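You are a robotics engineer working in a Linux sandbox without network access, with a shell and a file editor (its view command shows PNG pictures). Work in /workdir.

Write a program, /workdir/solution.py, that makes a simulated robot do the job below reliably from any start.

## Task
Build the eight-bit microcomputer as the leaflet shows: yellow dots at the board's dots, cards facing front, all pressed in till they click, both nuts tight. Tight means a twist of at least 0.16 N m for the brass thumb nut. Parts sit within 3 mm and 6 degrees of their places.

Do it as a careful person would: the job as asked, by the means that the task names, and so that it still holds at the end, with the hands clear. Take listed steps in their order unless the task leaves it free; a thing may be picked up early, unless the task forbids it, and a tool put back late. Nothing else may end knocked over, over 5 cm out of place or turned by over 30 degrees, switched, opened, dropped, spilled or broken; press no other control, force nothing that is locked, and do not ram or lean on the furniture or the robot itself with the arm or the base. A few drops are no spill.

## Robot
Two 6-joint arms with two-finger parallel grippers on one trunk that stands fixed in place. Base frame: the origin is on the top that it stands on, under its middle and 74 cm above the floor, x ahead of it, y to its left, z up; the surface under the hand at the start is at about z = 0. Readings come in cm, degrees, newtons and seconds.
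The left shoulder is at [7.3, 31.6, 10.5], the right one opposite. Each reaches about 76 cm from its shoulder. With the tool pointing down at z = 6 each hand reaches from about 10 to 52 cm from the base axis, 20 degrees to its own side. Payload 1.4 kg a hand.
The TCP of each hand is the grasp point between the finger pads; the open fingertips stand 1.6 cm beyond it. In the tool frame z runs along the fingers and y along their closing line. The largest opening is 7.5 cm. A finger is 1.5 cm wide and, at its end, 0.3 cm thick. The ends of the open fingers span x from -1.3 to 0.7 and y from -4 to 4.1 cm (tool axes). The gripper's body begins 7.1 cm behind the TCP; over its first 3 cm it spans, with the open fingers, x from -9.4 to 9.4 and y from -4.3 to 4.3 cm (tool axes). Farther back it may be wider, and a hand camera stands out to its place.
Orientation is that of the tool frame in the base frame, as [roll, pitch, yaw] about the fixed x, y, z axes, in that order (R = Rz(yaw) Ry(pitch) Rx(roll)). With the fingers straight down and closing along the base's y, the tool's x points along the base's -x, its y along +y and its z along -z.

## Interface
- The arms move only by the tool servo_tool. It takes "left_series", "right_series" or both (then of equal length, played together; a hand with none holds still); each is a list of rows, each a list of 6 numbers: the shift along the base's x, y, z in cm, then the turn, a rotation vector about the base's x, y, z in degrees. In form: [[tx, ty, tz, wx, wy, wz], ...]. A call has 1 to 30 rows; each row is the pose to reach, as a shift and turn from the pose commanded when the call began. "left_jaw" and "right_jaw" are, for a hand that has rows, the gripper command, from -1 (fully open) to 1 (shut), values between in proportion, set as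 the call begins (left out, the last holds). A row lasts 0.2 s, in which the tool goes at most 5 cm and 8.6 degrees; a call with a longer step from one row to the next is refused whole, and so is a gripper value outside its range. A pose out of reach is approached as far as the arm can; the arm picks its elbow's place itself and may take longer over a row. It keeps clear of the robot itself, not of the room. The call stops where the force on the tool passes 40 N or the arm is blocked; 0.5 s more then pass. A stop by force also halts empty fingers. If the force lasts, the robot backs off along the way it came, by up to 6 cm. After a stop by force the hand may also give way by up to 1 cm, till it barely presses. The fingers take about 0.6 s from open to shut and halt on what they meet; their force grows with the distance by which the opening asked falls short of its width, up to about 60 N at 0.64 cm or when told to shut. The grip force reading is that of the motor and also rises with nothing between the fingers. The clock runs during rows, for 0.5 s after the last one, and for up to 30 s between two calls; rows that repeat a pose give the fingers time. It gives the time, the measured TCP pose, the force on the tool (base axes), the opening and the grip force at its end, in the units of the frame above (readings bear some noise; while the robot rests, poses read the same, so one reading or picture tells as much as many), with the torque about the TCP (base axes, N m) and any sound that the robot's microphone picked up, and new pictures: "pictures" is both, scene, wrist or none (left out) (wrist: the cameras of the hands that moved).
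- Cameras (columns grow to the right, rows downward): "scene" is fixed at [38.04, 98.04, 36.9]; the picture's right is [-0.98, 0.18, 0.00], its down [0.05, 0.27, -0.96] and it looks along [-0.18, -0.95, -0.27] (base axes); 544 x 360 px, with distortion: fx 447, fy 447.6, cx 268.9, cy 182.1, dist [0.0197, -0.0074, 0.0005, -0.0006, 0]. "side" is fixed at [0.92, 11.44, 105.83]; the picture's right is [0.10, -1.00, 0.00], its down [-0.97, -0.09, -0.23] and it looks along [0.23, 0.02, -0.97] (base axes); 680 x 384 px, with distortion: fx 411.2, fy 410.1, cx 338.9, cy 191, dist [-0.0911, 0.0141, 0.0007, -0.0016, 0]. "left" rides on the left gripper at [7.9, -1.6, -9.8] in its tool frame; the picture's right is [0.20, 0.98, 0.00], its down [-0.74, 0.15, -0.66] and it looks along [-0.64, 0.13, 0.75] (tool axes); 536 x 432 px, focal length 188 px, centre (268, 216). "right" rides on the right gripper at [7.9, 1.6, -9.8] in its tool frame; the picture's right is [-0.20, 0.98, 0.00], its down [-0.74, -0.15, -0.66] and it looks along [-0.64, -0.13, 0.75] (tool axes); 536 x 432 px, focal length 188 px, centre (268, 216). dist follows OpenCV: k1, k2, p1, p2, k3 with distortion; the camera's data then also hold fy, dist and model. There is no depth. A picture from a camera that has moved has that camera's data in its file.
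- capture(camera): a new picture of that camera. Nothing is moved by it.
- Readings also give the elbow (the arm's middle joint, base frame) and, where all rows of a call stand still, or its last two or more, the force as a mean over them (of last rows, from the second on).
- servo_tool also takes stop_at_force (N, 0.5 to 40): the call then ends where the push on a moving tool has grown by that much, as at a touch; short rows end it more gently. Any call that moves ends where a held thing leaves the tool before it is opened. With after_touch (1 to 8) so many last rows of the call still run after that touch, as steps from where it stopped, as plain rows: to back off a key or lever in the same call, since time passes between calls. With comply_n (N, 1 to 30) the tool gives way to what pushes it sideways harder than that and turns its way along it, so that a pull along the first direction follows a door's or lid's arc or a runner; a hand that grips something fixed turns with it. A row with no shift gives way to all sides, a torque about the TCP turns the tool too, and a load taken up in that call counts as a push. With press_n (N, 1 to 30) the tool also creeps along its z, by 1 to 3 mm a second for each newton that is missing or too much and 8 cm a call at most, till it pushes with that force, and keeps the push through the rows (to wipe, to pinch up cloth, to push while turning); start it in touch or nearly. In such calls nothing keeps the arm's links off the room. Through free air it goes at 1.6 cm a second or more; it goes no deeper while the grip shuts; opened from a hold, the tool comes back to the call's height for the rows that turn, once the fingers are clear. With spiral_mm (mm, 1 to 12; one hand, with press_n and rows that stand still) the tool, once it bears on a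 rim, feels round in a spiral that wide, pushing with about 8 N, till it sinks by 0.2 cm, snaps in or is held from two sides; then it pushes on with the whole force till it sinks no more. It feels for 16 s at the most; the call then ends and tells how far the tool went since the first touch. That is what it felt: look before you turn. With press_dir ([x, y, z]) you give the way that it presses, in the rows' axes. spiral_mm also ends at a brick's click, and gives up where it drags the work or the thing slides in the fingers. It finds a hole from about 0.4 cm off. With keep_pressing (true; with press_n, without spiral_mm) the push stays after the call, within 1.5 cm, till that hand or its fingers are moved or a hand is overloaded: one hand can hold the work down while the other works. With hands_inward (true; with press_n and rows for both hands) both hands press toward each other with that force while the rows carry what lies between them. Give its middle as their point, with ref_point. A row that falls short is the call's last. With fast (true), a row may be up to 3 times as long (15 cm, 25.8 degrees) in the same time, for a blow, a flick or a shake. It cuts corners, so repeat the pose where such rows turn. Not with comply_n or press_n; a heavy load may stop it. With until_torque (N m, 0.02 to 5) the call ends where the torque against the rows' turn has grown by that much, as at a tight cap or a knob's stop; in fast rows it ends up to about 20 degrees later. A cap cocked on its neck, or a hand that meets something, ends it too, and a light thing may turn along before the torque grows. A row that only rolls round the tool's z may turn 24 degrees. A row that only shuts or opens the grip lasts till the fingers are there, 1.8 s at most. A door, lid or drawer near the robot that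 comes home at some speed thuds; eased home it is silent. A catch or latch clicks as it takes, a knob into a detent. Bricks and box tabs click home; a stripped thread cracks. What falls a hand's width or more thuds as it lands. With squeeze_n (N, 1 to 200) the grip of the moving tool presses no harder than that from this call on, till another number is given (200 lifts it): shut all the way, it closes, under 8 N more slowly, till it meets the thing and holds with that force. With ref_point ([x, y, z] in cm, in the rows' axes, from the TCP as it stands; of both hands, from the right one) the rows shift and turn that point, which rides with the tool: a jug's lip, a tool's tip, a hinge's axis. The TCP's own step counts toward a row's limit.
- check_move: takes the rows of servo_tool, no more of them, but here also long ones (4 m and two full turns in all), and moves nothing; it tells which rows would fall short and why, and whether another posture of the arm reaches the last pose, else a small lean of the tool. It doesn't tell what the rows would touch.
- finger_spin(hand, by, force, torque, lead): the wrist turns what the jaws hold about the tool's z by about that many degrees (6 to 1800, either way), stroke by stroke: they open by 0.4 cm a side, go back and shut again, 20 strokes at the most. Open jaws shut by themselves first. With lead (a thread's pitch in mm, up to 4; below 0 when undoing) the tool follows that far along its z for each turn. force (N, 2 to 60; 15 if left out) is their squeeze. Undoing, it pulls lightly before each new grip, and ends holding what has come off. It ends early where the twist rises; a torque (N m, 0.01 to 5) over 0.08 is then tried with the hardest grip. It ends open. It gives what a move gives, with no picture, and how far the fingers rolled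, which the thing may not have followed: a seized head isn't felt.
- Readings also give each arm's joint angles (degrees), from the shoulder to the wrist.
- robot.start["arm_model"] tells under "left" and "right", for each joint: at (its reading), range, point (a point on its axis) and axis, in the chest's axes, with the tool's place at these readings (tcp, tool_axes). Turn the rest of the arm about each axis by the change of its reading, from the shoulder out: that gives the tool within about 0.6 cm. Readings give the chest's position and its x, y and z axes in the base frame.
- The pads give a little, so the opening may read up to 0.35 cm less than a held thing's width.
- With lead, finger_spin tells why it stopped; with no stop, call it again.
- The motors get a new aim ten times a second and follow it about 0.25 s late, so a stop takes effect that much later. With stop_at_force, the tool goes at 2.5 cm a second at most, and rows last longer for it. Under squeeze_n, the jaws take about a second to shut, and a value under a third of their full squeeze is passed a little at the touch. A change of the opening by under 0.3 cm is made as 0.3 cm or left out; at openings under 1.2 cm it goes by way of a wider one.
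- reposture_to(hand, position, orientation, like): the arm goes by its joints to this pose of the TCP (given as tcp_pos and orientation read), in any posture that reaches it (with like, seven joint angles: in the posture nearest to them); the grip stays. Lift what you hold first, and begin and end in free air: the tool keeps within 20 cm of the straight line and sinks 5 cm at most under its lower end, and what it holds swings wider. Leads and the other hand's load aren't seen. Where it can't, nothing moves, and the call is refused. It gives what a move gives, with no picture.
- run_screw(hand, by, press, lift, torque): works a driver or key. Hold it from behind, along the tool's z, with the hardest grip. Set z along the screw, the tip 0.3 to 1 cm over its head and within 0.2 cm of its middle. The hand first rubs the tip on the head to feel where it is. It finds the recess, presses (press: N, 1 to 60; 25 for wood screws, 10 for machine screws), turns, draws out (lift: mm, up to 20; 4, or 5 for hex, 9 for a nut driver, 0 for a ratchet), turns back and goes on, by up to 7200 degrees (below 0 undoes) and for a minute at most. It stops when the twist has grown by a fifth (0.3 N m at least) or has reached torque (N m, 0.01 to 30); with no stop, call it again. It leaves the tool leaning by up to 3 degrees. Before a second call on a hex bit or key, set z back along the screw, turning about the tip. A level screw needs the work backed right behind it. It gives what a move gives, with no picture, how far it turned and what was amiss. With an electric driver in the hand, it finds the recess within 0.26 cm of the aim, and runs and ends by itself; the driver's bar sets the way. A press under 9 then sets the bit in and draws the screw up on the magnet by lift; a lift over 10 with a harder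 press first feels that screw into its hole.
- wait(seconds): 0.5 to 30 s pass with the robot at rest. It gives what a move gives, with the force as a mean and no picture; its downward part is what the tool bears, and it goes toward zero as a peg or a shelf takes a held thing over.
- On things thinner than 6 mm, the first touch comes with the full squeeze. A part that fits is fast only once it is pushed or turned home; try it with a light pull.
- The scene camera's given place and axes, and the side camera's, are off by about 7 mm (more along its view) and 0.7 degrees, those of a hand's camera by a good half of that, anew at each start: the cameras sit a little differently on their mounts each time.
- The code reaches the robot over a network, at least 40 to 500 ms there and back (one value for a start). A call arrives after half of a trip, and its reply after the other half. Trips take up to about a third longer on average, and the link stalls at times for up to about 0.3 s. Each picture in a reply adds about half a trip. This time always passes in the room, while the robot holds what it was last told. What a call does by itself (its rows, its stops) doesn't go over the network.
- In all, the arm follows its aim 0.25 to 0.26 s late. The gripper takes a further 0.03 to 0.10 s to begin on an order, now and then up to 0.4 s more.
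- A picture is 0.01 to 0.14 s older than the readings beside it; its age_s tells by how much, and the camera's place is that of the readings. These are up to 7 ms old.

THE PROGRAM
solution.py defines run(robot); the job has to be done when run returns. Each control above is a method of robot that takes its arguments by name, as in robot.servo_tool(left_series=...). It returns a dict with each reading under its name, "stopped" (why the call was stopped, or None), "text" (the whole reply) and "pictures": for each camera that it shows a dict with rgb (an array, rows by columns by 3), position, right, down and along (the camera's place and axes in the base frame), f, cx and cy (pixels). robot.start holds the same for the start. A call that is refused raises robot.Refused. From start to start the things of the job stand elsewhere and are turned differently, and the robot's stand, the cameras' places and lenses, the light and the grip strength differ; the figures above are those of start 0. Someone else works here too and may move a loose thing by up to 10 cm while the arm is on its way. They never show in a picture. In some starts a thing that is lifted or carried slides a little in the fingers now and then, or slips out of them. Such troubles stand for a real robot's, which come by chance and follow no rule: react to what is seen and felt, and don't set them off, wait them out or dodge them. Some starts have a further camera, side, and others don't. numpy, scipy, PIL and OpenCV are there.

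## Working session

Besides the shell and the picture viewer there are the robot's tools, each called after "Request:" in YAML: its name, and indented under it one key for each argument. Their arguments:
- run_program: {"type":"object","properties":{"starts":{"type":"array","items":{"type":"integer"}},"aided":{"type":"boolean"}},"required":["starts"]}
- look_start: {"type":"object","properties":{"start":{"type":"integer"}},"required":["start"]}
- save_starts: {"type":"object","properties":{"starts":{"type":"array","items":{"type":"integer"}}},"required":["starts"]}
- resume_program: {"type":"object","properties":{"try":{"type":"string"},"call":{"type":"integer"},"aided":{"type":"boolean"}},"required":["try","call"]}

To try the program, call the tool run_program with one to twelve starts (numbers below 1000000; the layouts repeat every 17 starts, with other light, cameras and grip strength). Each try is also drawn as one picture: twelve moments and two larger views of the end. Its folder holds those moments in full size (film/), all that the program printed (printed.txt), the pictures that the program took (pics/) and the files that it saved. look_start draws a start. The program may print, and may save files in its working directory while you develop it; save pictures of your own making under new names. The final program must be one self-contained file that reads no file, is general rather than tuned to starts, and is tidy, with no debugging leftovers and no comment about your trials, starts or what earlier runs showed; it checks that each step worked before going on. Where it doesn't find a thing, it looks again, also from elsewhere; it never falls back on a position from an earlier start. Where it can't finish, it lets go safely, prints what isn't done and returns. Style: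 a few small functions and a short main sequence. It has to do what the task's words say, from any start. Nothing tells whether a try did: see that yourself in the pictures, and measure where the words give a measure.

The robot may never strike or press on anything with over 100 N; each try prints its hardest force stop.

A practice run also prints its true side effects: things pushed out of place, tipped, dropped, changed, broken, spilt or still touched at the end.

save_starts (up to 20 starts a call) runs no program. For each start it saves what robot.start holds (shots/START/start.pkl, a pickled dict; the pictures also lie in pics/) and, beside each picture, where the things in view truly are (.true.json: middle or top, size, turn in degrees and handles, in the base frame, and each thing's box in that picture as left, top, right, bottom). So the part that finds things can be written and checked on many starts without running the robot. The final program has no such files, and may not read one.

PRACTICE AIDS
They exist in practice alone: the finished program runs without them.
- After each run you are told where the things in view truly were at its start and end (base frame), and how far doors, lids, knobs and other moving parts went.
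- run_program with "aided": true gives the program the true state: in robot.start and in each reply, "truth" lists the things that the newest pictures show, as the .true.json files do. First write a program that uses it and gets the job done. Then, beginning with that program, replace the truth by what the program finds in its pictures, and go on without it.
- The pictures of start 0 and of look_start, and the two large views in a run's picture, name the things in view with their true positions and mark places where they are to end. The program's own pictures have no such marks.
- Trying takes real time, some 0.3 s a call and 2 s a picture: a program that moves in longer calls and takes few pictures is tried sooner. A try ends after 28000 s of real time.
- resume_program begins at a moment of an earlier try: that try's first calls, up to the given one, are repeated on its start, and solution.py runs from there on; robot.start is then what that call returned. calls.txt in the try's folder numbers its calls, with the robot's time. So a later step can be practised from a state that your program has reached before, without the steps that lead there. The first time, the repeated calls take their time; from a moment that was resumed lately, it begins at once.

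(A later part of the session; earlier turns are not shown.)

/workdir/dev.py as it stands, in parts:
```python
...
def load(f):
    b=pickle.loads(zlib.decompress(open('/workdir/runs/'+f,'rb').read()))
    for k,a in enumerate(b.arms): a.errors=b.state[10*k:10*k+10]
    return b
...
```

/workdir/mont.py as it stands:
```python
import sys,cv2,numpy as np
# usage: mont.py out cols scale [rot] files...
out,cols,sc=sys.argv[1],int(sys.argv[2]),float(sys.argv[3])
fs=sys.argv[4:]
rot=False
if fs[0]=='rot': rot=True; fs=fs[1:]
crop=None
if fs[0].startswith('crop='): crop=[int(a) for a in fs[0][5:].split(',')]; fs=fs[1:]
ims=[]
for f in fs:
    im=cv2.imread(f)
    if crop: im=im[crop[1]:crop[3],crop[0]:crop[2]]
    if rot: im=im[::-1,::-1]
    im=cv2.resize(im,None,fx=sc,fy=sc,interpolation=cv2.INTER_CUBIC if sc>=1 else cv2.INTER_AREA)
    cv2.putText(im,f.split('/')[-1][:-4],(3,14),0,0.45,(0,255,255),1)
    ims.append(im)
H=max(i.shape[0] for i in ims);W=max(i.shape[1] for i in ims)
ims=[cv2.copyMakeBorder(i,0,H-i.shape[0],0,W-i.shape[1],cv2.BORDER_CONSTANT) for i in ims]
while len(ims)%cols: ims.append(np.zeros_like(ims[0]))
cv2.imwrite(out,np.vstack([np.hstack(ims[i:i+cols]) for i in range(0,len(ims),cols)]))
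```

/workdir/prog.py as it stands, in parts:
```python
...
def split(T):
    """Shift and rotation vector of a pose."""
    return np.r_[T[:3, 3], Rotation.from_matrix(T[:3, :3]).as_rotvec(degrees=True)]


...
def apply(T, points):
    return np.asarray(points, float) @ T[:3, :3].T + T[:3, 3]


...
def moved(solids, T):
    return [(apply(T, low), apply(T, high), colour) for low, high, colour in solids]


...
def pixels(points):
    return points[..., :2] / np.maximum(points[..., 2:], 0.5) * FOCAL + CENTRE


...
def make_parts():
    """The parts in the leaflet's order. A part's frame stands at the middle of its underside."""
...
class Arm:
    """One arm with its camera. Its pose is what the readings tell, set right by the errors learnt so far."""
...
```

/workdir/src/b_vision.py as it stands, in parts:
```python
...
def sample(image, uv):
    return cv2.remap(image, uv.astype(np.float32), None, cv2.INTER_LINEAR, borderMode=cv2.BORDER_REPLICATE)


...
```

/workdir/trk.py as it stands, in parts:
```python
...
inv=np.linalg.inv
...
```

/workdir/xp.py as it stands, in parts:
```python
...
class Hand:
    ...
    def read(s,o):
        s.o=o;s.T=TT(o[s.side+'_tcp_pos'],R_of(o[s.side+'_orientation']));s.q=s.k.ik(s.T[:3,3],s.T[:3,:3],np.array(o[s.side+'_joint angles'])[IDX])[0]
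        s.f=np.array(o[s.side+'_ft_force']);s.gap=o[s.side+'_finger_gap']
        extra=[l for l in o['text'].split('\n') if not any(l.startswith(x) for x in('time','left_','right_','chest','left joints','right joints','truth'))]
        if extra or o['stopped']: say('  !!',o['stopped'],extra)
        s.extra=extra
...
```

Request:
run_program:
  starts: [1,4,14]
  aided: true

```text
start 1: the program ran to its end; ended at 94 s after 43 calls; force stops 0; side effects: eb cpu is still touched; picture: runs/021_start1/film.png
truly, at the start (base frame, cm): green main board middle [28.7, 2.4, 4.9], turned -93.0 degrees; hold-down bar middle [49.0, 20.5, 0.5], turned -5.0 degrees; white processor chip middle [42.6, -18.8, 0.8], turned -90.0 degrees; black memory chip middle [33.0, -25.5, 0.8], turned -90.0 degrees; black memory chip middle [37.8, -18.4, 0.8], turned -90.0 degrees; grey window chip middle [28.2, -18.3, 0.8], turned -90.0 degrees; purple timer chip middle [37.8, -25.6, 0.8], turned -90.0 degrees; silver clock module middle [42.6, -26.2, 0.9], turned -90.0 degrees; blue relay middle [28.2, -25.5, 1.3], turned -90.0 degrees; red circuit card middle [27.6, 37.0, 3.9], turned -102.0 degrees; yellow circuit card middle [19.3, 38.8, 3.9], turned -102.0 degrees; blue circuit card middle [35.8, 35.2, 3.9], turned -102.0 degrees; white circuit card middle [31.7, 36.1, 3.9], turned -102.0 degrees; black circuit card middle [23.4, 37.9, 3.9], turned -102.0 degrees; brass thumb nut middle [47.4, -25.4, 1.1], turned -90.0 degrees; brass thumb nut middle [47.4, -18.2, 1.1], turned -90.0 degrees
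truly, at the end (base frame, cm): green main board middle [28.7, 2.4, 4.9], turned -93.0 degrees; hold-down bar middle [49.0, 20.5, 0.5], turned -5.0 degrees; white processor chip middle [34.9, -3.9, 2.5], turned -93.0 degrees; black memory chip middle [33.0, -25.5, 0.8], turned -90.0 degrees; black memory chip middle [37.8, -18.4, 0.8], turned -90.0 degrees; grey window chip middle [28.2, -18.3, 0.8], turned -90.0 degrees; purple timer chip middle [37.8, -25.6, 0.8], turned -90.0 degrees; silver clock module middle [42.6, -26.2, 0.9], turned -90.0 degrees; blue relay middle [28.2, -25.5, 1.3], turned -90.0 degrees; red circuit card middle [27.6, 37.0, 3.9], turned -102.0 degrees; yellow circuit card middle [19.3, 38.8, 3.9], turned -102.0 degrees; blue circuit card middle [35.8, 35.2, 3.9], turned -102.0 degrees; white circuit card middle [31.7, 36.1, 3.9], turned -102.0 degrees; black circuit card middle [23.4, 37.9, 3.9], turned -102.0 degrees; brass thumb nut middle [47.4, -25.4, 1.1], turned -90.0 degrees; brass thumb nut middle [47.4, -18.2, 1.1], turned -90.0 degrees
processor the board is not where it was

start 4: the program ran to its end; ended at 257 s after 123 calls; force stops 0; side effects: eb cpu is still touched; picture: runs/021_start4/film.png
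truly, at the start (base frame, cm): green main board middle [29.9, 17.7, 4.9], turned -83.0 degrees; hold-down bar middle [46.4, 16.1, 0.5], turned -11.0 degrees; white processor chip middle [36.3, -8.7, 0.8], turned -88.0 degrees; black memory chip middle [26.9, -15.8, 0.8], turned -88.0 degrees; black memory chip middle [31.5, -8.5, 0.8], turned -88.0 degrees; grey window chip middle [21.9, -8.8, 0.8], turned -88.0 degrees; purple timer chip middle [31.7, -15.7, 0.8], turned -88.0 degrees; silver clock module middle [36.5, -16.1, 0.9], turned -88.0 degrees; blue relay middle [22.1, -16.0, 1.3], turned -88.0 degrees; red circuit card middle [41.2, 44.2, 3.9], turned -82.0 degrees; yellow circuit card middle [32.9, 42.9, 3.9], turned -82.0 degrees; blue circuit card middle [49.5, 45.4, 3.9], turned -82.0 degrees; white circuit card middle [45.4, 44.8, 3.9], turned -82.0 degrees; black circuit card middle [37.1, 43.5, 3.9], turned -82.0 degrees; brass thumb nut middle [41.3, -15.1, 1.1], turned -88.0 degrees; brass thumb nut middle [41.0, -7.9, 1.1], turned -88.0 degrees
truly, at the end (base frame, cm): green main board middle [29.9, 17.7, 4.9], turned -83.0 degrees; hold-down bar middle [46.4, 16.1, 0.5], turned -11.0 degrees; white processor chip middle [37.1, 12.8, 3.2], turned -82.0 degrees; black memory chip middle [26.9, -15.8, 0.8], turned -88.0 degrees; black memory chip middle [31.5, -8.5, 0.8], turned -88.0 degrees; grey window chip middle [21.9, -8.8, 0.8], turned -88.0 degrees; purple timer chip middle [31.7, -15.7, 0.8], turned -88.0 degrees; silver clock module middle [36.5, -16.1, 0.9], turned -88.0 degrees; blue relay middle [22.1, -16.0, 1.3], turned -88.0 degrees; red circuit card middle [41.2, 44.2, 3.9], turned -82.0 degrees; yellow circuit card middle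 [32.9, 42.9, 3.9], turned -82.0 degrees; blue circuit card middle [49.5, 45.4, 3.9], turned -82.0 degrees; white circuit card middle [45.4, 44.8, 3.9], turned -82.0 degrees; black circuit card middle [37.1, 43.5, 3.9], turned -82.0 degrees; brass thumb nut middle [41.3, -15.1, 1.1], turned -88.0 degrees; brass thumb nut middle [41.0, -7.9, 1.1], turned -88.0 degrees
processor the processor does not enter

start 14: the program ran to its end; ended at 362 s after 176 calls; force stops 0; side effects: eb cpu is still touched; picture: runs/021_start14/film.png
truly, at the start (base frame, cm): green main board middle [34.0, 1.2, 4.9], turned 101.0 degrees; hold-down bar middle [8.8, 12.2, 0.5], turned -19.0 degrees; white processor chip middle [36.2, -23.5, 0.8], turned -93.0 degrees; black memory chip middle [26.2, -29.7, 0.8], turned -93.0 degrees; black memory chip middle [31.4, -22.8, 0.8], turned -93.0 degrees; grey window chip middle [21.8, -22.3, 0.8], turned -93.0 degrees; purple timer chip middle [31.0, -30.0, 0.8], turned -93.0 degrees; silver clock module middle [35.8, -30.9, 0.9], turned -93.0 degrees; blue relay middle [21.4, -29.5, 1.3], turned -93.0 degrees; red circuit card middle [28.7, 27.8, 3.9], turned -117.0 degrees; yellow circuit card middle [21.2, 31.6, 3.9], turned -117.0 degrees; blue circuit card middle [36.2, 24.0, 3.9], turned -117.0 degrees; white circuit card middle [32.5, 25.9, 3.9], turned -117.0 degrees; black circuit card middle [25.0, 29.7, 3.9], turned -117.0 degrees; brass thumb nut middle [40.6, -30.3, 1.1], turned -93.0 degrees; brass thumb nut middle [41.0, -23.1, 1.1], turned -93.0 degrees
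truly, at the end (base frame, cm): green main board middle [34.0, 1.2, 4.9], turned 101.0 degrees; hold-down bar middle [8.8, 12.2, 0.5], turned -19.0 degrees; white processor chip middle [26.9, 5.9, 3.3], turned 101.0 degrees; black memory chip middle [26.2, -29.7, 0.8], turned -93.0 degrees; black memory chip middle [31.4, -22.8, 0.8], turned -93.0 degrees; grey window chip middle [21.8, -22.3, 0.8], turned -93.0 degrees; purple timer chip middle [31.0, -30.0, 0.8], turned -93.0 degrees; silver clock module middle [35.8, -30.9, 0.9], turned -93.0 degrees; blue relay middle [21.4, -29.5, 1.3], turned -93.0 degrees; red circuit card middle [28.7, 27.8, 3.9], turned -117.0 degrees; yellow circuit card middle [21.2, 31.6, 3.9], turned -117.0 degrees; blue circuit card middle [36.2, 24.0, 3.9], turned -117.0 degrees; white circuit card middle [32.5, 25.9, 3.9], turned -117.0 degrees; black circuit card middle [25.0, 29.7, 3.9], turned -117.0 degrees; brass thumb nut middle [40.6, -30.3, 1.1], turned -93.0 degrees; brass thumb nut middle [41.0, -23.1, 1.1], turned -93.0 degrees
processor the processor does not enter
```

```bash
cd /workdir; for d in runs/02[1-3]*; do echo $d; grep "FIT\|SETB\|END\|mount\|Error\|!!" $d/log.txt | cut -c1-200; done
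```

```text
runs/021_start1
[24] mount left 0.37 [ 0.1   0.01 -0.46 -0.   -0.    0.  ]
[24] mount right 0.38 [-0.24  0.22  0.26  0.    0.   -0.  ]
[24] FIT processor real 32 cpu 3
[43] SETBACK the board is not where it was
[43] END real 54 cpu 5
runs/021_start14
[24] mount left 0.33 [-0.06  0.32  0.1  -0.    0.    0.  ]
[24] mount right 0.37 [ 0.41 -0.08 -0.38  0.   -0.   -0.  ]
[24] FIT processor real 30 cpu 3
[176] SETBACK the processor does not enter
[176] END real 253 cpu 11
runs/021_start4
[24] mount left 0.39 [ 0.32 -0.12 -0.39 -0.   -0.    0.  ]
[24] mount right 0.35 [-0.21  0.32  0.88  0.    0.   -0.  ]
[24] FIT processor real 32 cpu 3
[123] SETBACK the processor does not enter
[123] END real 184 cpu 9
```

```bash
cd /workdir; cat runs/021_start1/log.txt | cut -c1-200; head -70 runs/021_start4/log.txt | cut -c1-200
```

```text
[24] mount left 0.37 [ 0.1   0.01 -0.46 -0.   -0.    0.  ]
[24] mount right 0.38 [-0.24  0.22  0.26  0.    0.   -0.  ]
[24]    see board (40,) q 0.60 [ 0.14 -0.25  0.01  0.03 -0.03  1.24]
[24]    see board (40,) q 0.59 [-0.14 -0.01 -0.17  0.02  0.37 -0.67]
[24]    see board (40,) q 0.59 [-0.44  0.61  0.14 -0.03 -0.35  1.33]
[24]    see board (40,) q 0.68 [ 0.24 -0.68 -0.17 -0.44 -0.31 -1.07]
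[24]    see tray (24,) q 0.43 [-0.31 -0.12  0.12 -0.48  0.77  0.13]
[24]    see tray (24,) q 0.47 [ 0.1  -0.1  -0.41 -0.46 -1.25  0.4 ]
[24]    see rack (24,) q 0.45 [-0.27 -0.92 -0.01 -0.36  0.25  0.74]
[24]    see rack (24,) q 0.43 [-0.02  0.21 -0.12 -0.09  0.24 -0.04]
[24] errors [   1.29   -0.57    0.57    0.74    1.3     1.65   -0.07    0.09    0.18    0.02    0.72   -0.34    0.6    -0.73   -0.31    2.74   -0.      0.1     0.21    0.02   28.73    2.74  -92.2    3
  -21.71  -89.8    27.15   37.29 -101.36]
[24] FIT processor real 32 cpu 3
[24]  plan processor right tilt 5 [15.71 33.23 85.   58.37 91.87 13.08] None 0.1s
[24]  pick
[29]    see tray (24,) q 0.51 [-0.26  0.27  0.24  1.15 -0.12  0.26]
[29]    see processor q 0.66 [ 0.   -0.   -0.01 -0.03  0.01 -0.07] 
[31]    see tray (0,) q 0.51 [-0.01 -0.13  0.04 -0.26 -0.    0.07]
[31]    see processor q 0.65 [ 0.01 -0.01 -0.    0.   -0.    0.07] 
[33]    settle 2 [-0.03 -0.05  0.  ] [-0.02  0.22  0.09] bias [ 0.01 -0.2   0.25  0.33 -0.05  0.02]
[34]    see tray (0,) q 0.51 [-0.06  0.05 -0.01 -0.05  0.09  0.03]
[34]    see processor q 0.65 [-0.   -0.   -0.    0.03 -0.01  0.01] 
[36]    grip 5.15 27.0
[37]  insert
[39]    see board (24,) q 0.48 [-0.12  0.29  0.27  0.57  0.43  0.62]
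[39]    see processor q 0.50 [ 0.    0.03  0.01  0.27 -0.    0.  ] rel [ 0.08 -0.12  2.46 -0.18 -0.42 -0.69] true [0.08 0.02 2.43] tilt 1
[41]    see board (0,) q 0.44 [ 0.08  0.05 -0.07 -0.29  0.03 -0.16]
[41]    see processor q 0.57 [ 0.   -0.01  0.    0.43  0.   -0.  ] rel [-0.29  0.26  1.47  0.73  0.25  0.23] true [-0.34  0.39  1.43] tilt 0
[42]    settle 1 [ 0.02  0.   -0.01] [-0.    0.17  0.28] bias [ 0.01 -0.2   0.25  0.33 -0.05  0.02]
[43]    see board (0,) q 0.21 [-0.  0. -0.  0.  0. -0.]
[43] SETBACK the board is not where it was
[43] END real 54 cpu 5
[24] mount left 0.39 [ 0.32 -0.12 -0.39 -0.   -0.    0.  ]
[24] mount right 0.35 [-0.21  0.32  0.88  0.    0.   -0.  ]
[24]    see board (40,) q 0.56 [-0.04  0.69  0.05 -0.07  0.04  2.53]
[24]    see board (40,) q 0.56 [ 0.04  0.24 -0.14  0.28  0.35 -1.69]
[24]    see tray (24,) q 0.40 [-0.42  0.96  0.26  0.23 -0.68  0.91]
[24]    see tray (24,) q 0.42 [ 0.59 -1.62 -0.3  -0.21  0.85 -2.08]
[24]    see tray (24,) q 0.49 [ 0.58 -0.09 -0.18 -0.29 -0.61 -0.36]
[24]    see tray (24,) q 0.53 [ 0.18  0.04 -0.19 -0.17  0.    0.46]
[24]    see rack (24,) q 0.40 [ 1.62  1.26  0.13  0.36  0.06 -1.88]
[24]    see rack (24,) q 0.40 [-0.38 -0.02 -0.33 -0.64  0.34  0.34]
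[24] errors [ -2.42   0.44  -1.04  -0.91   0.33   1.28   0.09  -0.15  -0.13   0.01  -0.39  -0.09   0.87   1.8    1.27  -1.62  -0.01   0.14   0.4   -0.    30.4   16.62 -84.4   30.98 -12.73 -89.12  42.7
 -83.9 ]
[24] FIT processor real 32 cpu 3
[24]  plan processor left tilt 15 [-50.96  52.09  52.54  67.91  78.14 -54.73] None 0.1s
[24]  pick
[28]    see tray (24,) q 0.40 [-0.03 -0.09  0.46  0.14  0.26 -0.25]
[28]    see processor q 0.53 [ 0.1  -0.03 -0.    0.04 -0.01 -0.14] 
[30]    see tray (0,) q 0.42 [-0.05 -0.13 -0.07 -0.13  0.33 -0.19]
[30]    see processor q 0.49 [ 0.   -0.03  0.    0.03  0.    0.21] 
[35]    settle 5 [ 0.06 -0.01  0.07] [ 0.03 -0.04 -0.02] bias [-0.19 -0.17  0.85 -0.33 -0.19 -0.25]
[36]    see tray (0,) q 0.41 [ 0.04  0.29  0.13 -0.02 -0.32  0.09]
[36]    see processor q 0.54 [-0.02 -0.01 -0.    0.06 -0.02  0.06] 
[40]    settle 4 [ 0.03  0.04 -0.08] [-0.14 -0.1  -0.08] bias [-0.13 -0.27  0.75 -0.23 -0.16 -0.3 ]
[41]    see tray (0,) q 0.46 [ 0.03  0.02 -0.    0.28  0.16  0.13]
[41]    see processor q 0.57 [-0.   -0.01 -0.    0.04 -0.01 -0.06] 
[43]    grip 5.13 30.9
[44]  insert
[46]    see board (24,) q 0.49 [ 0.97 -0.52  0.09 -0.6  -0.31 -1.75]
[46]    see processor q 0.30 [ 0.    0.03  0.01 -0.45 -0.    0.  ] rel [-1.22  0.88  3.12  0.49  0.07  1.62] true [-1.3   0.9   3.03] tilt 0
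[48]    see board (0,) q 0.49 [ 0.14 -0.13 -0.01  0.01  0.02 -0.27]
[48]    see processor q 0.41 [ 0.   -0.03 -0.01  0.32  0.   -0.  ] rel [ 0.04  0.17  1.31  0.29 -0.17  0.33] true [-0.07  0.25  1.23] tilt 0
[51]    settle 3 [-0.03  0.04 -0.  ] [ 0.11  0.01 -0.26] bias [-0.14 -0.58  0.56 -0.17 -0.04 -0.19]
[52]    see board (0,) q 0.51 [-0.18  0.08  0.    0.06  0.12  0.27]
[52]    see processor q 0.46 [ 0.    0.01  0.    0.72  0.   -0.  ] rel [ 0.16 -0.13  0.67  0.65 -0.3  -0.04] true [ 0.09 -0.07  0.63] tilt 1
[57]    settle 5 [ 0.03 -0.04  0.02] [0.03 0.05 0.08] bias [-0.17 -0.31  0.27 -0.06 -0.05 -0.08]
[58]    see board (0,) q 0.48 [ 0.06  0.05  0.02  0.04 -0.    0.18]
[58]    see processor q 0.46 [ 0.   -0.    0.    0.63 -0.    0.  ] rel [ 0.   -0.04  0.66  0.54 -0.01 -0.26] true [-0.1   0.05  0.53] tilt 1
[60]    see board (0,) q 0.49 [-0.04 -0.02 -0.08  0.04 -0.07 -0.21]
[60]    see processor q 0.49 [ 0.    0.01  0.    0.29 -0.    0.  ] rel [-0.01 -0.03  0.38  0.81 -0.03 -0.28] true [-0.1   0.05  0.33] tilt 1
[64]    see board (0,) q 0.49 [ 0.04 -0.04  0.08 -0.2  -0.06  0.03]
[64]    see processor q 0.37 [ 0.   -0.01 -0.01 -0.18 -0.    0.  ] rel [-0.01  0.19  1.24  0.11 -0.09  0.26] true [-0.17  0.26  1.13] tilt 2
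[67]    settle 3 [ 0.04 -0.05  0.02] [ 0.03 -0.21  0.21] bias [-0.25 -0.12 -0.02  0.25 -0.05 -0.32]
[68]    see board (0,) q 0.49 [-0.04  0.01 -0.02  0.13  0.22 -0.11]
[68]    see processor q 0.48 [ 0.   -0.   -0.    0.18  0.   -0.  ] rel [ 0.07  0.04  0.71  0.27 -0.2  -0.11] true [-0.08  0.15  0.53] tilt 2
[70]    see board (0,) q 0.48 [-0.02  0.07 -0.06  0.08  0.02  0.1 ]
[70]    see processor q 0.49 [ 0.    0.01  0.    0.36 -0.    0.  ] rel [ 0.08  0.1   0.46  0.44 -0.13 -0.08] true [-0.07  0.25  0.33] tilt 2
[74]    see board (0,) q 0.50 [ 0.07 -0.08  0.02 -0.16 -0.31 -0.05]
[74]    see processor q 0.40 [ 0.   -0.   -0.   -0.47 -0.    0.  ] rel [-0.09  0.47  1.24 -0.05  0.19 -0.14] true [-0.23  0.57  1.13] tilt 2
[76]    settle 2 [ 0.04 -0.    0.01] [0.03 0.15 0.08] bias [-0.11 -0.32  0.22  0.06  0.06 -0.34]
[77]    see board (0,) q 0.48 [-0.04  0.06  0.12  0.    0.23  0.04]
[77]    see processor q 0.49 [ 0.   -0.    0.    0.37 -0.    0.  ] rel [ 0.04  0.15  0.58  0.21 -0.25 -0.13] true [-0.07  0.25  0.43] tilt 2
[79]    see board (0,) q 0.49 [-0.03 -0.02 -0.15  0.12  0.    0.08]
[79]    see processor q 0.50 [ 0.    0.01  0.    0.22 -0.    0.  ] rel [ 0.03  0.18  0.46  0.5  -0.25 -0.1 ] true [-0.07  0.25  0.33] tilt 2
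[83]    see board (0,) q 0.51 [ 0.19 -0.05  0.08 -0.02 -0.16 -0.3 ]
[83]    see processor q 0.46 [ 0.   -0.01 -0.   -0.15 -0.    0.  ] rel [-0.05 -0.05  1.33 -0.04 -0.11  0.39] true [-0.19  0.06  1.23] tilt 3
[84]    settle 1 [ 0.03  0.03 -0.04] [-0.1   0.04 -0.02] bias [-0.11 -0.32  0.22  0.06  0.06 -0.34]
[85]    see board (0,) q 0.51 [-0.2   0.04 -0.03  0.05 -0.    0.15]
[85]    see processor q 0.49 [ 0.    0.02  0.    0.05 -0.    0.  ] rel [ 0.19 -0.17  0.65 -0.04  0.09 -0.12] true [ 0.09 -0.07  0.53] tilt 3
[87]    settle 2 [-0.02 -0.01 -0.03] [-0.02  0.33  0.34] bias [-0.03 -0.22  0.19  0.19  0.07  0.07]
[88]    see board (0,) q 0.50 [ 0.   -0.    0.   -0.06  0.08  0.07]
[88]    see processor q 0.49 [ 0.   -0.    0.    0.01 -0.    0.  ] rel [ 0.01 -0.2   0.64 -0.26  0.02 -0.39] true [-0.12 -0.15  0.53] tilt 3
[90]    see board (0,) q 0.50 [-0.    0.04 -0.05  0.05 -0.05 -0.1 ]
[90]    see processor q 0.48 [ 0.   -0.   -0.    0.05 -0.    0.  ] rel [-0.01 -0.2   0.43 -0.15 -0.03 -0.41] true [-0.12 -0.15  0.33] tilt 3
[94]    see board (0,) q 0.51 [ 0.01 -0.03  0.02 -0.02  0.21  0.13]
[94]    see processor q 0.47 [ 0.   -0.02 -0.   -0.01 -0.    0.  ] rel [ 0.22  0.03  1.28  0.04 -0.34  0.14] true [0.12 0.13 1.13] tilt 3
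[98]    settle 4 [ 0.01 -0.02  0.11] [ 0.12 -0.04 -0.11] bias [-0.13 -0.58  0.4  -0.08  0.   -0.14]
[99]    see board (0,) q 0.49 [ 0.04 -0.02  0.03 -0.13 -0.13  0.15]
[99]    see processor q 0.50 [ 0.    0.01  0.   -0.05 -0.    0.  ] rel [ 0.18  0.02  0.74  0.12 -0.02 -0.07] true [0.02 0.14 0.63] tilt 2
[101]    see board (0,) q 0.48 [-0.02  0.05 -0.05  0.14  0.11 -0.14]
[101]    see processor q 0.49 [ 0.    0.01  0.    0.18 -0.    0.  ] rel [ 0.2   0.08  0.43  0.37 -0.02 -0.1 ] true [0.02 0.14 0.33] tilt 2
```

```bash
cd /workdir; python mont.py v/m.png 2 0.8 runs/021_start1/0041_board.jpg runs/021_start1/0043_board.jpg runs/021_start4/0058_board.jpg runs/021_start4/0060_board.jpg runs/021_start4/0058_processor.jpg runs/021_start4/0060_processor.jpg; grep "see proc" runs/021_start14/log.txt | tail -28 | cut -c1-200
```

```text
[30]    see processor q 0.51 [ 0.01 -0.02  0.    0.03 -0.01 -0.18] 
[33]    see processor q 0.57 [ 0.   -0.01  0.    0.04 -0.01 -0.04] 
[48]    see processor q 0.58 [ 0.05 -0.08  0.1   0.01  0.   -0.51] 
[50]    see processor q 0.56 [-0.02  0.02 -0.08  0.02 -0.01 -0.27] 
[56]    see processor q 0.61 [-0.08  0.25  0.03  0.01 -0.01  0.56] 
[63]    see processor q 0.60 [-0.03  0.02 -0.02 -0.01 -0.01  0.21] 
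[69]    see processor q 0.39 [-0.   -0.05 -0.01  0.21 -0.    0.  ] rel [-0.18 -0.69  2.    0.39  0.79 -0.3 ] true [-0.26 -0.76  1.83] tilt 1
[71]    see processor q 0.43 [-0.   -0.    0.    0.01 -0.   -0.  ] rel [ 0.1  -0.28  1.39 -0.49 -0.15 -0.23] true [ 0.03 -0.3   1.23] tilt 1
[78]    see processor q 0.44 [-0.    0.01  0.   -0.17 -0.   -0.  ] rel [ 0.   -0.05  0.87 -0.02 -0.46 -0.14] true [-0.03 -0.09  0.73] tilt 0
[80]    see processor q 0.44 [ 0.    0.    0.   -0.25 -0.   -0.  ] rel [ 0.08 -0.11  0.48 -0.35 -0.36 -0.16] true [ 0.05 -0.21  0.33] tilt 0
[84]    see processor q 0.43 [-0.   -0.01  0.   -0.04 -0.   -0.  ] rel [0.2  0.01 1.13 0.15 0.04 0.12] true [ 0.19 -0.03  1.03] tilt 0
[95]    see processor q 0.46 [-0.   -0.    0.   -0.04 -0.    0.  ] rel [ 0.05  0.04  0.66  0.25 -0.02  0.04] true [-0.01  0.01  0.53] tilt 1
[97]    see processor q 0.48 [ 0.    0.01  0.   -0.4  -0.   -0.  ] rel [ 0.02  0.07  0.34 -0.25  0.15  0.02] true [-0.01  0.01  0.23] tilt 0
[101]    see processor q 0.45 [ 0.   -0.01 -0.   -0.04 -0.   -0.  ] rel [ 0.2  -0.01  1.24 -0.49 -0.21  0.18] true [ 0.19 -0.03  1.13] tilt 0
[112]    see processor q 0.45 [-0.   -0.    0.   -0.04 -0.   -0.  ] rel [-0.11  0.05  0.68 -0.22 -0.06 -0.11] true [-0.11  0.03  0.53] tilt 1
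[117]    see processor q 0.46 [-0.    0.    0.   -0.05 -0.   -0.  ] rel [-0.01  0.08  0.76  0.04 -0.18 -0.13] true [-0.01  0.01  0.63] tilt 1
[119]    see processor q 0.52 [-0.    0.01  0.   -0.37 -0.   -0.  ] rel [-0.01  0.09  0.34 -0.42 -0.06 -0.18] true [-0.01  0.01  0.23] tilt 1
[123]    see processor q 0.45 [-0.   -0.01 -0.   -0.01 -0.   -0.  ] rel [ 0.13 -0.2   1.25 -0.18 -0.29  0.34] true [ 0.15 -0.23  1.13] tilt 1
[134]    see processor q 0.44 [-0.    0.    0.   -0.07 -0.   -0.  ] rel [-0.29 -0.27  0.7   0.11 -0.16 -0.33] true [-0.28 -0.35  0.53] tilt 1
[137]    see processor q 0.44 [-0.   -0.    0.   -0.04 -0.   -0.  ] rel [ 0.04 -0.21  0.78  0.13 -0.48  0.03] true [ 0.03 -0.3   0.63] tilt 1
[139]    see processor q 0.43 [-0.    0.01  0.   -0.25 -0.   -0.  ] rel [ 0.03 -0.16  0.51 -0.12 -0.54  0.02] true [-0.05 -0.19  0.33] tilt 1
[143]    see processor q 0.47 [ 0.   -0.01 -0.   -0.01 -0.   -0.  ] rel [ 0.28 -0.19  1.35 -0.51 -0.44 -0.33] true [ 0.25 -0.24  1.23] tilt 1
[145]    see processor q 0.47 [-0.   -0.   -0.    0.08 -0.   -0.  ] rel [ 0.12  0.02  0.58  0.24 -0.1   0.17] true [ 0.09 -0.01  0.43] tilt 2
[147]    see processor q 0.43 [-0.   -0.   -0.    0.14 -0.   -0.  ] rel [ 0.16  0.04  0.47  0.31 -0.03  0.24] true [ 0.09 -0.01  0.33] tilt 2
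[151]    see processor q 0.46 [-0.    0.    0.   -0.05 -0.   -0.  ] rel [ 0.27 -0.08  1.1  -0.32 -0.58  0.28] true [ 0.27 -0.15  0.93] tilt 1
[162]    see processor q 0.47 [ 0.    0.    0.   -0.07 -0.   -0.  ] rel [-0.29 -0.21  0.77 -0.28  0.21 -0.25] true [-0.36 -0.23  0.63] tilt 1
[172]    see processor q 0.47 [-0.   -0.01 -0.    0.03 -0.   -0.  ] rel [-0.13  0.01  0.56  0.39  0.   -0.01] true [-0.13 -0.07  0.43] tilt 2
[174]    see processor q 0.48 [-0.    0.01  0.   -0.27 -0.   -0.  ] rel [-0.01  0.07  0.36 -0.27  0.02  0.17] true [-0.01  0.01  0.23] tilt 1
```

View /workdir/v/m.png

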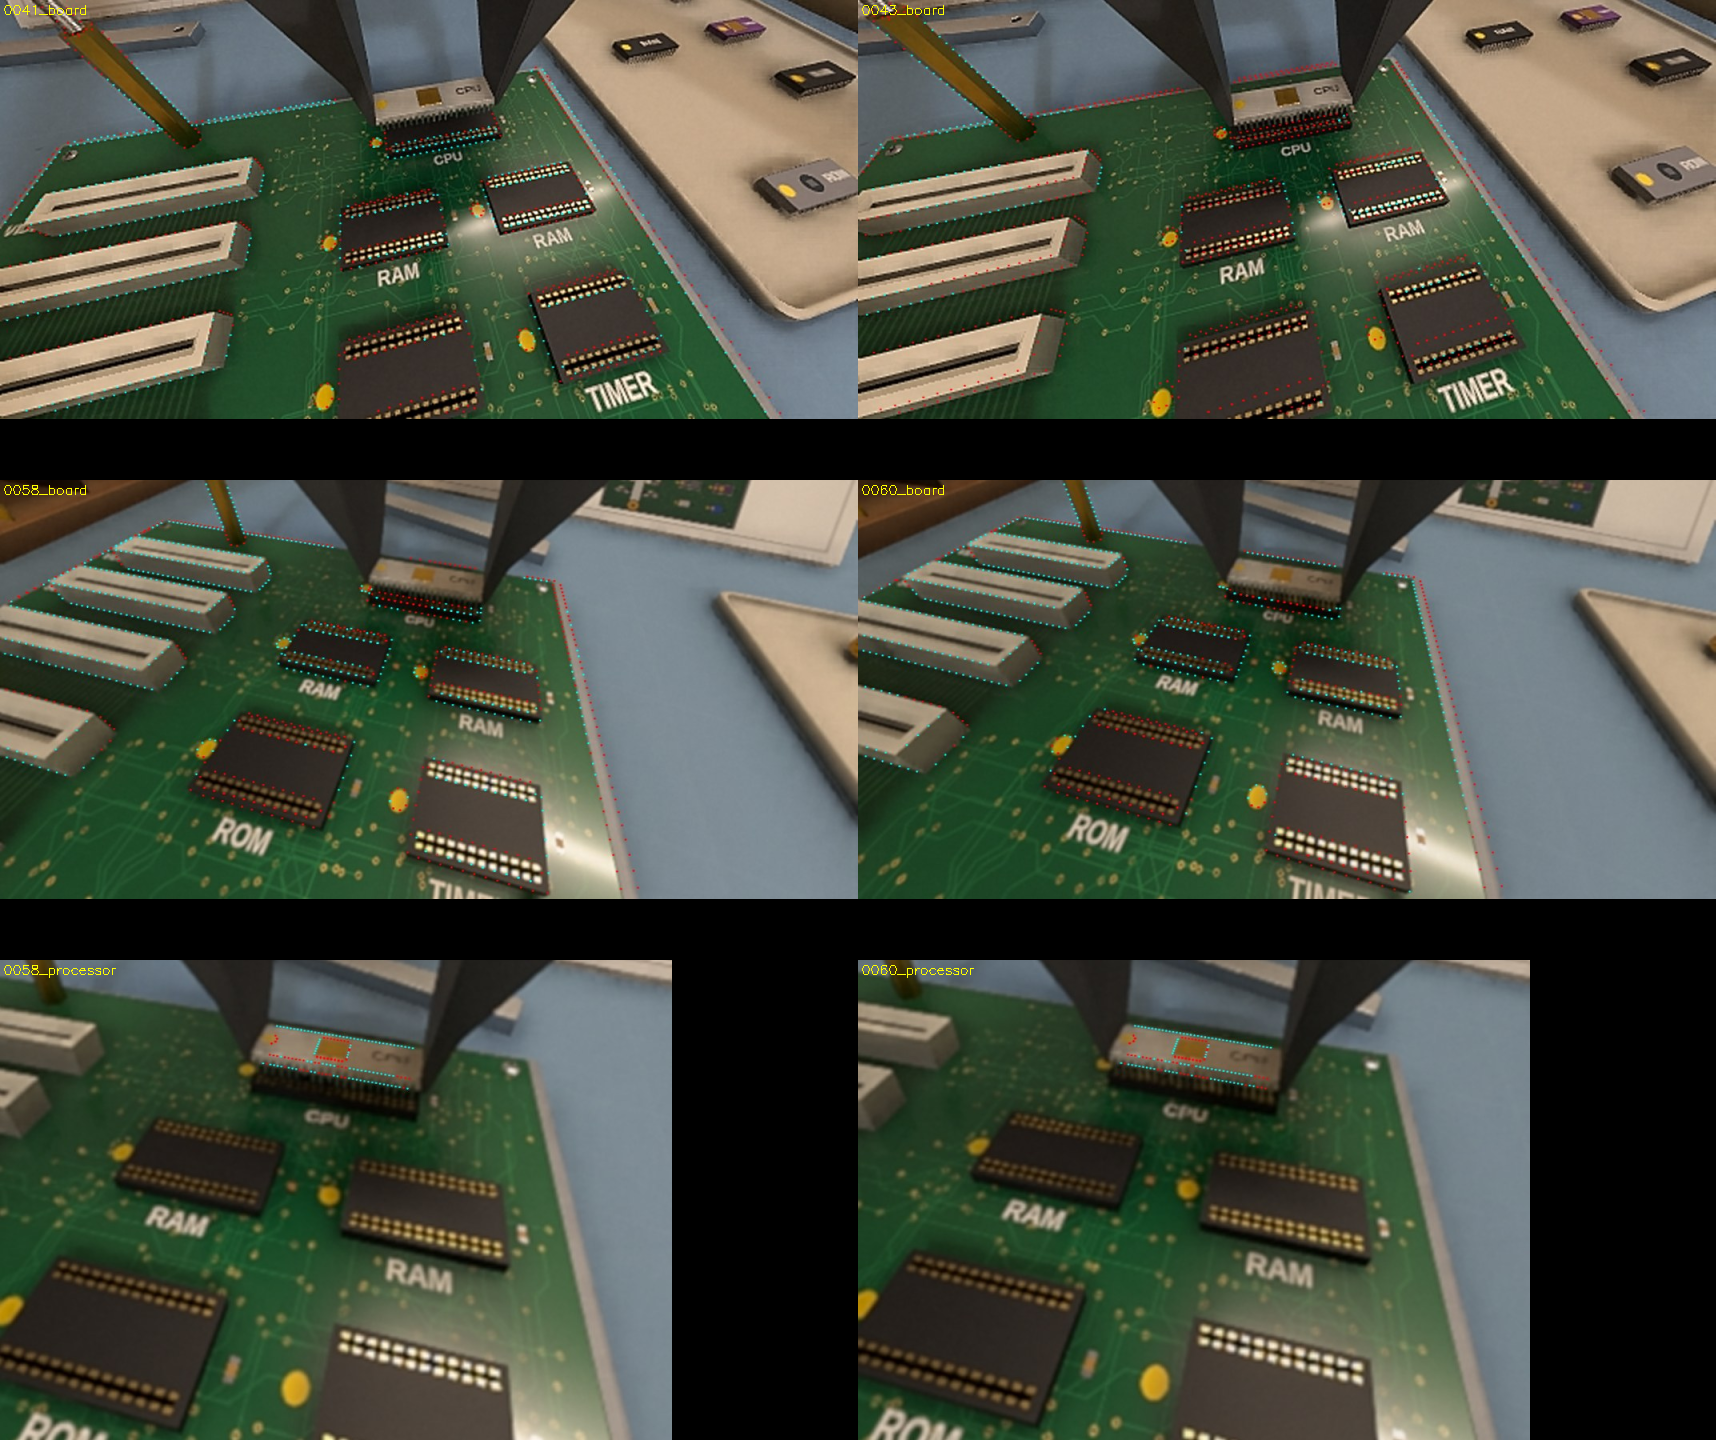

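```bash
cd /workdir; for d in runs/006* runs/008* runs/009*; do echo $d; ls $d | head -20 | tr '\n' ' '; cat $d/log.txt $d/printed.txt 2>/dev/null | cut -c1-230 | tail -32; done
```

```text
runs/006_start0
calls.txt film film.png left_log.pkl pics printed.txt right_log.pkl solution.py runs/008_start1
a0.png a1.png a2.png a3.png a4.png a5.png a6.png b00.png b01.png b02.png b03.png b04.png b05.png b06.png b07.png b08.png b09.png b10.png b11.png b12.png inhand q 0.78 n 64 [-0.    0.   -0.    0.27 -0.03 -0.07]
5 rel [ 0.01  0.06 -0.29  1.22 -0.24 -0.03] [2.2 0.4 5.9]
find q 0.46 n 1023 [-0.   -0.    0.   -0.01 -0.03 -0.02]
inhand q 0.79 n 64 [ 0.    0.01 -0.01 -0.09 -0.04  0.04]
6 rel [ 0.    0.08 -0.32  1.14 -0.26  0.03] [1.8 1.2 5.5]
find q 0.47 n 1029 [-0.01  0.   -0.01 -0.02  0.    0.01]
inhand q 0.80 n 64 [ 0.    0.01 -0.01 -0.   -0.01  0.06]
7 rel [ 0.    0.08 -0.34  1.16 -0.27  0.08] [2.2 0.5 8.2]
find q 0.46 n 1029 [ 0.01  0.01 -0.02  0.1  -0.01  0.  ]
inhand q 0.79 n 64 [-0.    0.01 -0.01  0.02  0.05  0.  ]
8 rel [ 0.    0.09 -0.35  1.18 -0.21  0.08] [ 3.3 -0.3  8.7]
find q 0.46 n 1029 [ 0.   -0.   -0.01 -0.   -0.02  0.01]
inhand q 0.79 n 64 [ 0.    0.01 -0.01  0.06  0.01  0.06]
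9 rel [ 0.    0.09 -0.35  1.24 -0.18  0.14] [ 2.3  0.3 10.5]
find q 0.46 n 1029 [ 0.01 -0.   -0.    0.01 -0.03  0.02]
inhand q 0.79 n 64 [-0.    0.01 -0.01 -0.02  0.06  0.02]
10 rel [ 0.    0.1  -0.36  1.21 -0.1   0.13] [ 3.5  1.9 11.9]
find q 0.46 n 1028 [-0.01 -0.01 -0.   -0.06  0.02  0.01]
inhand q 0.79 n 64 [-0.    0.01 -0.01 -0.01  0.05  0.03]
11 rel [ 0.    0.1  -0.37  1.26  0.03  0.15] [ 4.5  2.4 11.6]
find q 0.46 n 1029 [-0.01 -0.   -0.   -0.01 -0.01  0.  ]
inhand q 0.80 n 64 [ 0.    0.01 -0.01  0.04  0.04  0.  ]
12 rel [ 0.    0.11 -0.38  1.31  0.07  0.15] [ 4.   0.9 12.3]
find q 0.46 n 1029 [ 0.01 -0.01  0.    0.03  0.03  0.01]
inhand q 0.81 n 64 [ 0.    0.01 -0.01  0.04  0.02  0.04]
13 rel [ 0.    0.12 -0.38  1.42  0.16  0.19] [ 5.   1.5 14.1]
find q 0.46 n 1029 [ 0.01  0.02 -0.02 -0.04 -0.04 -0.1 ]
inhand q 0.81 n 64 [-0.    0.   -0.01  0.05  0.05  0.05]
14 rel [ 0.    0.12 -0.39  1.51  0.25  0.23] [ 4.6  2.2 15. ]
find q 0.47 n 1033 [-0.01 -0.01 -0.01 -0.02 -0.02  0.01]
inhand q 0.81 n 64 [-0.    0.   -0.01  0.02  0.05  0.04]
15 rel [-0.    0.13 -0.39  1.65  0.42  0.26] [ 4.5  1.9 16. ]
runs/009_start1
c0.png c1.png c2.png c3.png calls.txt film film.png log.txt pics printed.txt solution.py     2 rel [-0.07  0.01 -0.14  0.09  0.16  0.03] [ 1.1 -0.4  3.1]
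    3 rel [-0.03 -0.02 -0.32  0.09  0.16  0.03] [ 0.3 -0.2  2.8]
    4 rel [-0.06 -0.04 -0.35 -0.01  0.16  0.13] [1.5 0.  4.4]
    5 rel [-0.07 -0.05 -0.37 -0.01  0.16  0.13] [1.9 0.3 5.7]
    6 rel [-0.07 -0.06 -0.39 -0.01  0.16  0.13] [2.4 1.1 8.4]
find q 0.47 n 1036 [-0.04 -0.13 -0.11 -0.22 -0.01  0.23]
inhand q 0.79 n 63 [-0.    0.    0.    0.11 -0.05  0.1 ]
   seen [-0.01  0.04 -0.27  0.32  0.12  0.  ]
find q 0.46 n 1268 [ 0.1   0.08  0.08  0.21 -0.03 -0.24]
[([33.0, -25.5, 0.8], -90.0, 0, [0.4, 1.2]), ([30.5, -6.5, 2.0], -93.0, 0, [1.6, 2.4]), ([33.0, -25.5, 0.8], -90.0, 0, [0.4, 1.2]), ([30.5, -6.5, 2.0], -93.0, 0, [1.6, 2.4])]
settled 5 [ 0.   -0.04 -0.01] [0.09 0.02 0.05]
find q 0.47 n 1168 [-0.03 -0.16 -0.07 -0.28  0.    0.3 ]
    0 rel [-0.02 -0.02 -0.34 -0.19 -0.08  0.05] [0.6 0.2 3.3]
    1 rel [ 0.03 -0.03 -0.17 -0.19 -0.08  0.05] [0.4 0.1 3.2]
    2 rel [ 0.04 -0.02 -0.15 -0.19 -0.08  0.05] [0.9 1.1 5.7]
    3 rel [ 0.05 -0.01 -0.13 -0.19 -0.08  0.05] [3.6 0.4 9.1]
    4 rel [ 0.06 -0.02 -0.11 -0.19 -0.08  0.05] [ 2.4  1.2 10.3]
    5 rel [ 0.07 -0.02 -0.09 -0.29 -0.18  0.05] [ 4.6  1.7 13.2]
    6 rel [ 0.08 -0.02 -0.08 -0.39 -0.28  0.05] [ 4.1  1.5 13.8]
    7 rel [ 0.07 -0.03 -0.04 -0.49 -0.38  0.05] [ 4.6  1.9 15.8]
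  !! None ['heard: snap']
    8 rel [ 0.04 -0.03  0.04 -0.49 -0.58  0.05] [ 3.7  0.5 15.5]
    9 rel [ 0.05 -0.03  0.05 -0.69 -0.88  0.06] [ 3.8  0.9 17.1]
    10 rel [ 0.06 -0.03  0.06 -0.79 -0.88  0.06] [ 3.9  0.5 19.5]
    11 rel [ 0.07 -0.03  0.08 -0.99 -1.18  0.06] [ 3.7  0.2 20.9]
    12 rel [ 0.07 -0.03  0.09 -1.09 -1.28  0.06] [ 3.3  0.6 21.8]
    13 rel [ 0.09 -0.04  0.12 -1.29 -1.48  0.05] [ 3.2 -1.  22.8]
    14 rel [ 0.13 -0.06  0.17 -1.29 -1.48  0.05] [ 0.7 -0.8 25.2]
    15 rel [ 0.23 -0.11  0.23 -1.39 -1.58  0.05] [ 2.3 -1.1 25. ]
find q 0.20 n 1176 [-0.01  0.07 -0.43 -0.96 -0.9  -0.2 ]
find q 0.49 n 1309 [-0.11  0.3   0.08  0.65  0.22 -0.26]
[([33.0, -25.5, 0.8], -90.0, 0, [0.4, 1.2]), ([30.5, -6.5, 1.9], -93.0, 0, [1.5, 2.3]), ([33.0, -25.5, 0.8], -90.0, 0, [0.4, 1.2]), ([30.5, -6.5, 1.9], -93.0, 0, [1.5, 2.3])]
```

```bash
cd /workdir; python - <<'EOF'
import json,glob
for c in('left','right'):
    print(c,sorted({(j['f'],j['cx'],j['cy']) for j in map(lambda f:json.load(open(f)),glob.glob('shots/*/pics/*%s.json'%c))}))
EOF
ls runs/021_start1/pics | tr '\n' ' ' | cut -c1-400; sed -n 126,142p trk.py
cat > data.py <<'EOF'
import pickle,glob,os,numpy as np,cv2
from prog import *
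np.set_printoptions(precision=2,suppress=True,linewidth=200)
def image(run,n,side): return cv2.imread('/workdir/runs/%s/pics/%03d_%s.png'%(run,n,side))[...,::-1].astype(np.float32)
def arm_of(run,s):
    a=Arm.__new__(Arm);a.side,a.read,a.gap,a.mount,a.errors,a.held=s['side'],s['read'],s['gap'],s['mount'],s['errors'].copy(),None;a.n=s['n'];a.truth=s['truth']
    a.image=image(run,s['n'],s['side']);return a
PARTS={p.name:p for p in make_parts()}
def fits(pattern,name):
    for d in sorted(glob.glob('/workdir/runs/'+pattern)):
        if not os.path.exists(d+'/data.pkl'): continue
        D=pickle.load(open(d+'/data.pkl','rb'));run=d.split('/')[-1];S={s['n']:s for s in D['snaps'] or []}
        last={}
        for s in S.values(): last[s['side']]=s['mount']
        for f in D['fits'] or []:
            if name in f['name'] and f['n'] in S:
                s=dict(S[f['n']],mount=last[f['side']]);a=arm_of(run,s)
                hidden=a.hidden(moved(PARTS[s['held'][0]].solids,s['held'][1]) if s['held'] and f['name']!=s['held'][0] else [])
                yield dict(f,run=run,arm=a,image=a.image,hidden=hidden,held=s['held'])
def ortho(image,T,z,x0,x1,y0,y1,res):
    X,Y=np.meshgrid(np.arange(x0,x1,1/res),np.arange(y1,y0,-1/res));P=apply(T,np.stack([X,Y,0*X+z],-1));uv=pixels(P).astype(np.float32)
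    return cv2.remap(image,uv,None,cv2.INTER_CUBIC),uv,P
EOF
python - <<'EOF'
from data import *
for f in fits('021*','board'): print(f['run'],f['n'],f['side'],'%.2f'%f['q'],inv(f['T'])[:3,3],end=' | ')
EOF
```

```text
left [(187.5, 268.0, 216.0)]
right [(187.5, 268.0, 216.0)]
000_left.json 000_left.png 000_right.json 000_right.png 000_scene.json 000_scene.png 000_side.json 000_side.png 010_right.json 010_right.png 013_right.json 013_right.png 015_right.json 015_right.png 018_right.json 018_right.png 023_left.json 023_left.png 026_left.json 026_left.png 028_left.json 028_left.png 031_left.json 031_left.png 037_right.json 037_right.png 040_right.json 040_right.png 044_ri
def bundle(fn,par,free,views,ground,rounds=(3,2,2,1.5,1.2,1,1),step=.3,pose_sigma=(3,3,3,10,10,10),verbose=True):
    """views: list of [img(float32),T,hidden]; refines par[free] and the poses"""
    par=dict(par)
    for reach in rounds:
        M=Model(fn(par),step)
        D=np.stack([(Model(fn({**par,k:par[k]+1e-3}),counts=M.counts).points-M.points)/1e-3 for k in free],-1)
        H=np.eye(len(free))*30.;g=np.zeros(len(free));qs=[]
        for v in views:
            v[1],info=fit(v[0],M,v[1],ground,v[2],reaches=(reach,reach),sigma=pose_sigma);T=v[1];i=info['i'];w=info['w'];qs.append(info['q'])
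            J=jac(T,M.points[i],info['n']);G=np.einsum('na,nak->nk',J[:,:3],D[i]);r=((info['uv']-pixels(apply(T,M.points[i])))*info['n']).sum(1)
            A=inv(J.T@(J*w[:,None])+np.diag(1/np.array(pose_sigma,float)**2));Bm=G.T@(J*w[:,None])
            H+=G.T@(G*w[:,None])-Bm@A@Bm.T;g+=G.T@(w*r)-Bm@A@(J.T@(w*r))
        d=np.linalg.solve(H,g)*1.3
        for k,x in zip(free,d): par[k]+=float(x)
        if verbose: print(reach,'q',round(np.mean(qs),3),'max step',np.abs(d).max().round(3))
    return par
GOLD=(170,135,60)[ WARN:0@0.381] global loadsave.cpp:275 findDecoder imread_('/workdir/runs/021_start1/pics/018_left.png'): can't open/read file: check file path/integrity
Traceback (most recent call last):
  File "<stdin>", line 2, in <module>
  File "/workdir/data.py", line 17, in fits
    s=dict(S[f['n']],mount=last[f['side']]);a=arm_of(run,s)
                                              ~~~~~~^^^^^^^
  File "/workdir/data.py", line 7, in arm_of
    a.image=image(run,s['n'],s['side']);return a
            ~~~~~^^^^^^^^^^^^^^^^^^^^^^
  File "/workdir/data.py", line 4, in image
    def image(run,n,side): return cv2.imread('/workdir/runs/%s/pics/%03d_%s.png'%(run,n,side))[...,::-1].astype(np.float32)
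                                  ~~~~~~~~~~~~~~~~~~~~~~~~~~~~~~~~~~~~~~~~~~~~~~~~~~~~~~~~~~~~^^^^^^^^^^
TypeError: 'NoneType' object is not subscriptable
```

```bash
cd /workdir; python - <<'EOF'
s=open('data.py').read()
s=s.replace("def image(run,n,side): return cv2.imread('/workdir/runs/%s/pics/%03d_%s.png'%(run,n,side))[...,::-1].astype(np.float32)","""def image(f): return cv2.imread(f)[...,::-1].astype(np.float32)
def snaps(d):
    D=pickle.load(open(d+'/data.pkl','rb'));S=D['snaps'] or []
    F=sorted((f for f in glob.glob(d+'/pics/*.png') if '/000_' not in f),key=lambda f:int(f.split('/')[-1].split('_')[0]))[-len(S):]
    for s,f in zip(S,F): s['file']=f
    return D,S""").replace("image(run,s['n'],s['side'])","image(s['file'])").replace("D=pickle.load(open(d+'/data.pkl','rb'));run=d.split('/')[-1];S={s['n']:s for s in D['snaps'] or []}","D,S=snaps(d);run=d.split('/')[-1];S={s['n']:s for s in S}")
open('data.py','w').write(s)
EOF
python - <<'EOF'
from data import *
F=[f for f in fits('021*','board') if f['q']>.4]
print(len(F))
ims=[]
for z,box_ in((1.83,(-1,13.5,-10,10)),):
  for run in('021_start1','021_start4','021_start14'):
    acc=0;W=1e-6
    for f in F:
        if f['run']!=run: continue
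        im,uv,P=ortho(f['image'],f['T'],z,*box_,44);ok=(sample(f['hidden'],uv)==0)&(np.abs(uv-CENTRE)<CENTRE-2).all(-1)
        w=ok/norm(P,axis=-1)**8*1e9;acc=acc+im*w[...,None];W=W+w
    im=np.clip(acc/W[...,None]*1.4,0,255).astype(np.uint8)[...,::-1].copy()
    px=lambda x,y:(int((x-box_[0])*44*16),int((box_[3]-y)*44*16))
    for *_,x,y,l,w,row in CHIPS:
        cv2.rectangle(im,px(x-l/2,y-w/2),px(x+l/2,y+w/2),(255,255,0),1,cv2.LINE_AA,4)
    ims.append(im)
cv2.imwrite('v/m.png',np.hstack(ims))
EOF
```

```text
56
```

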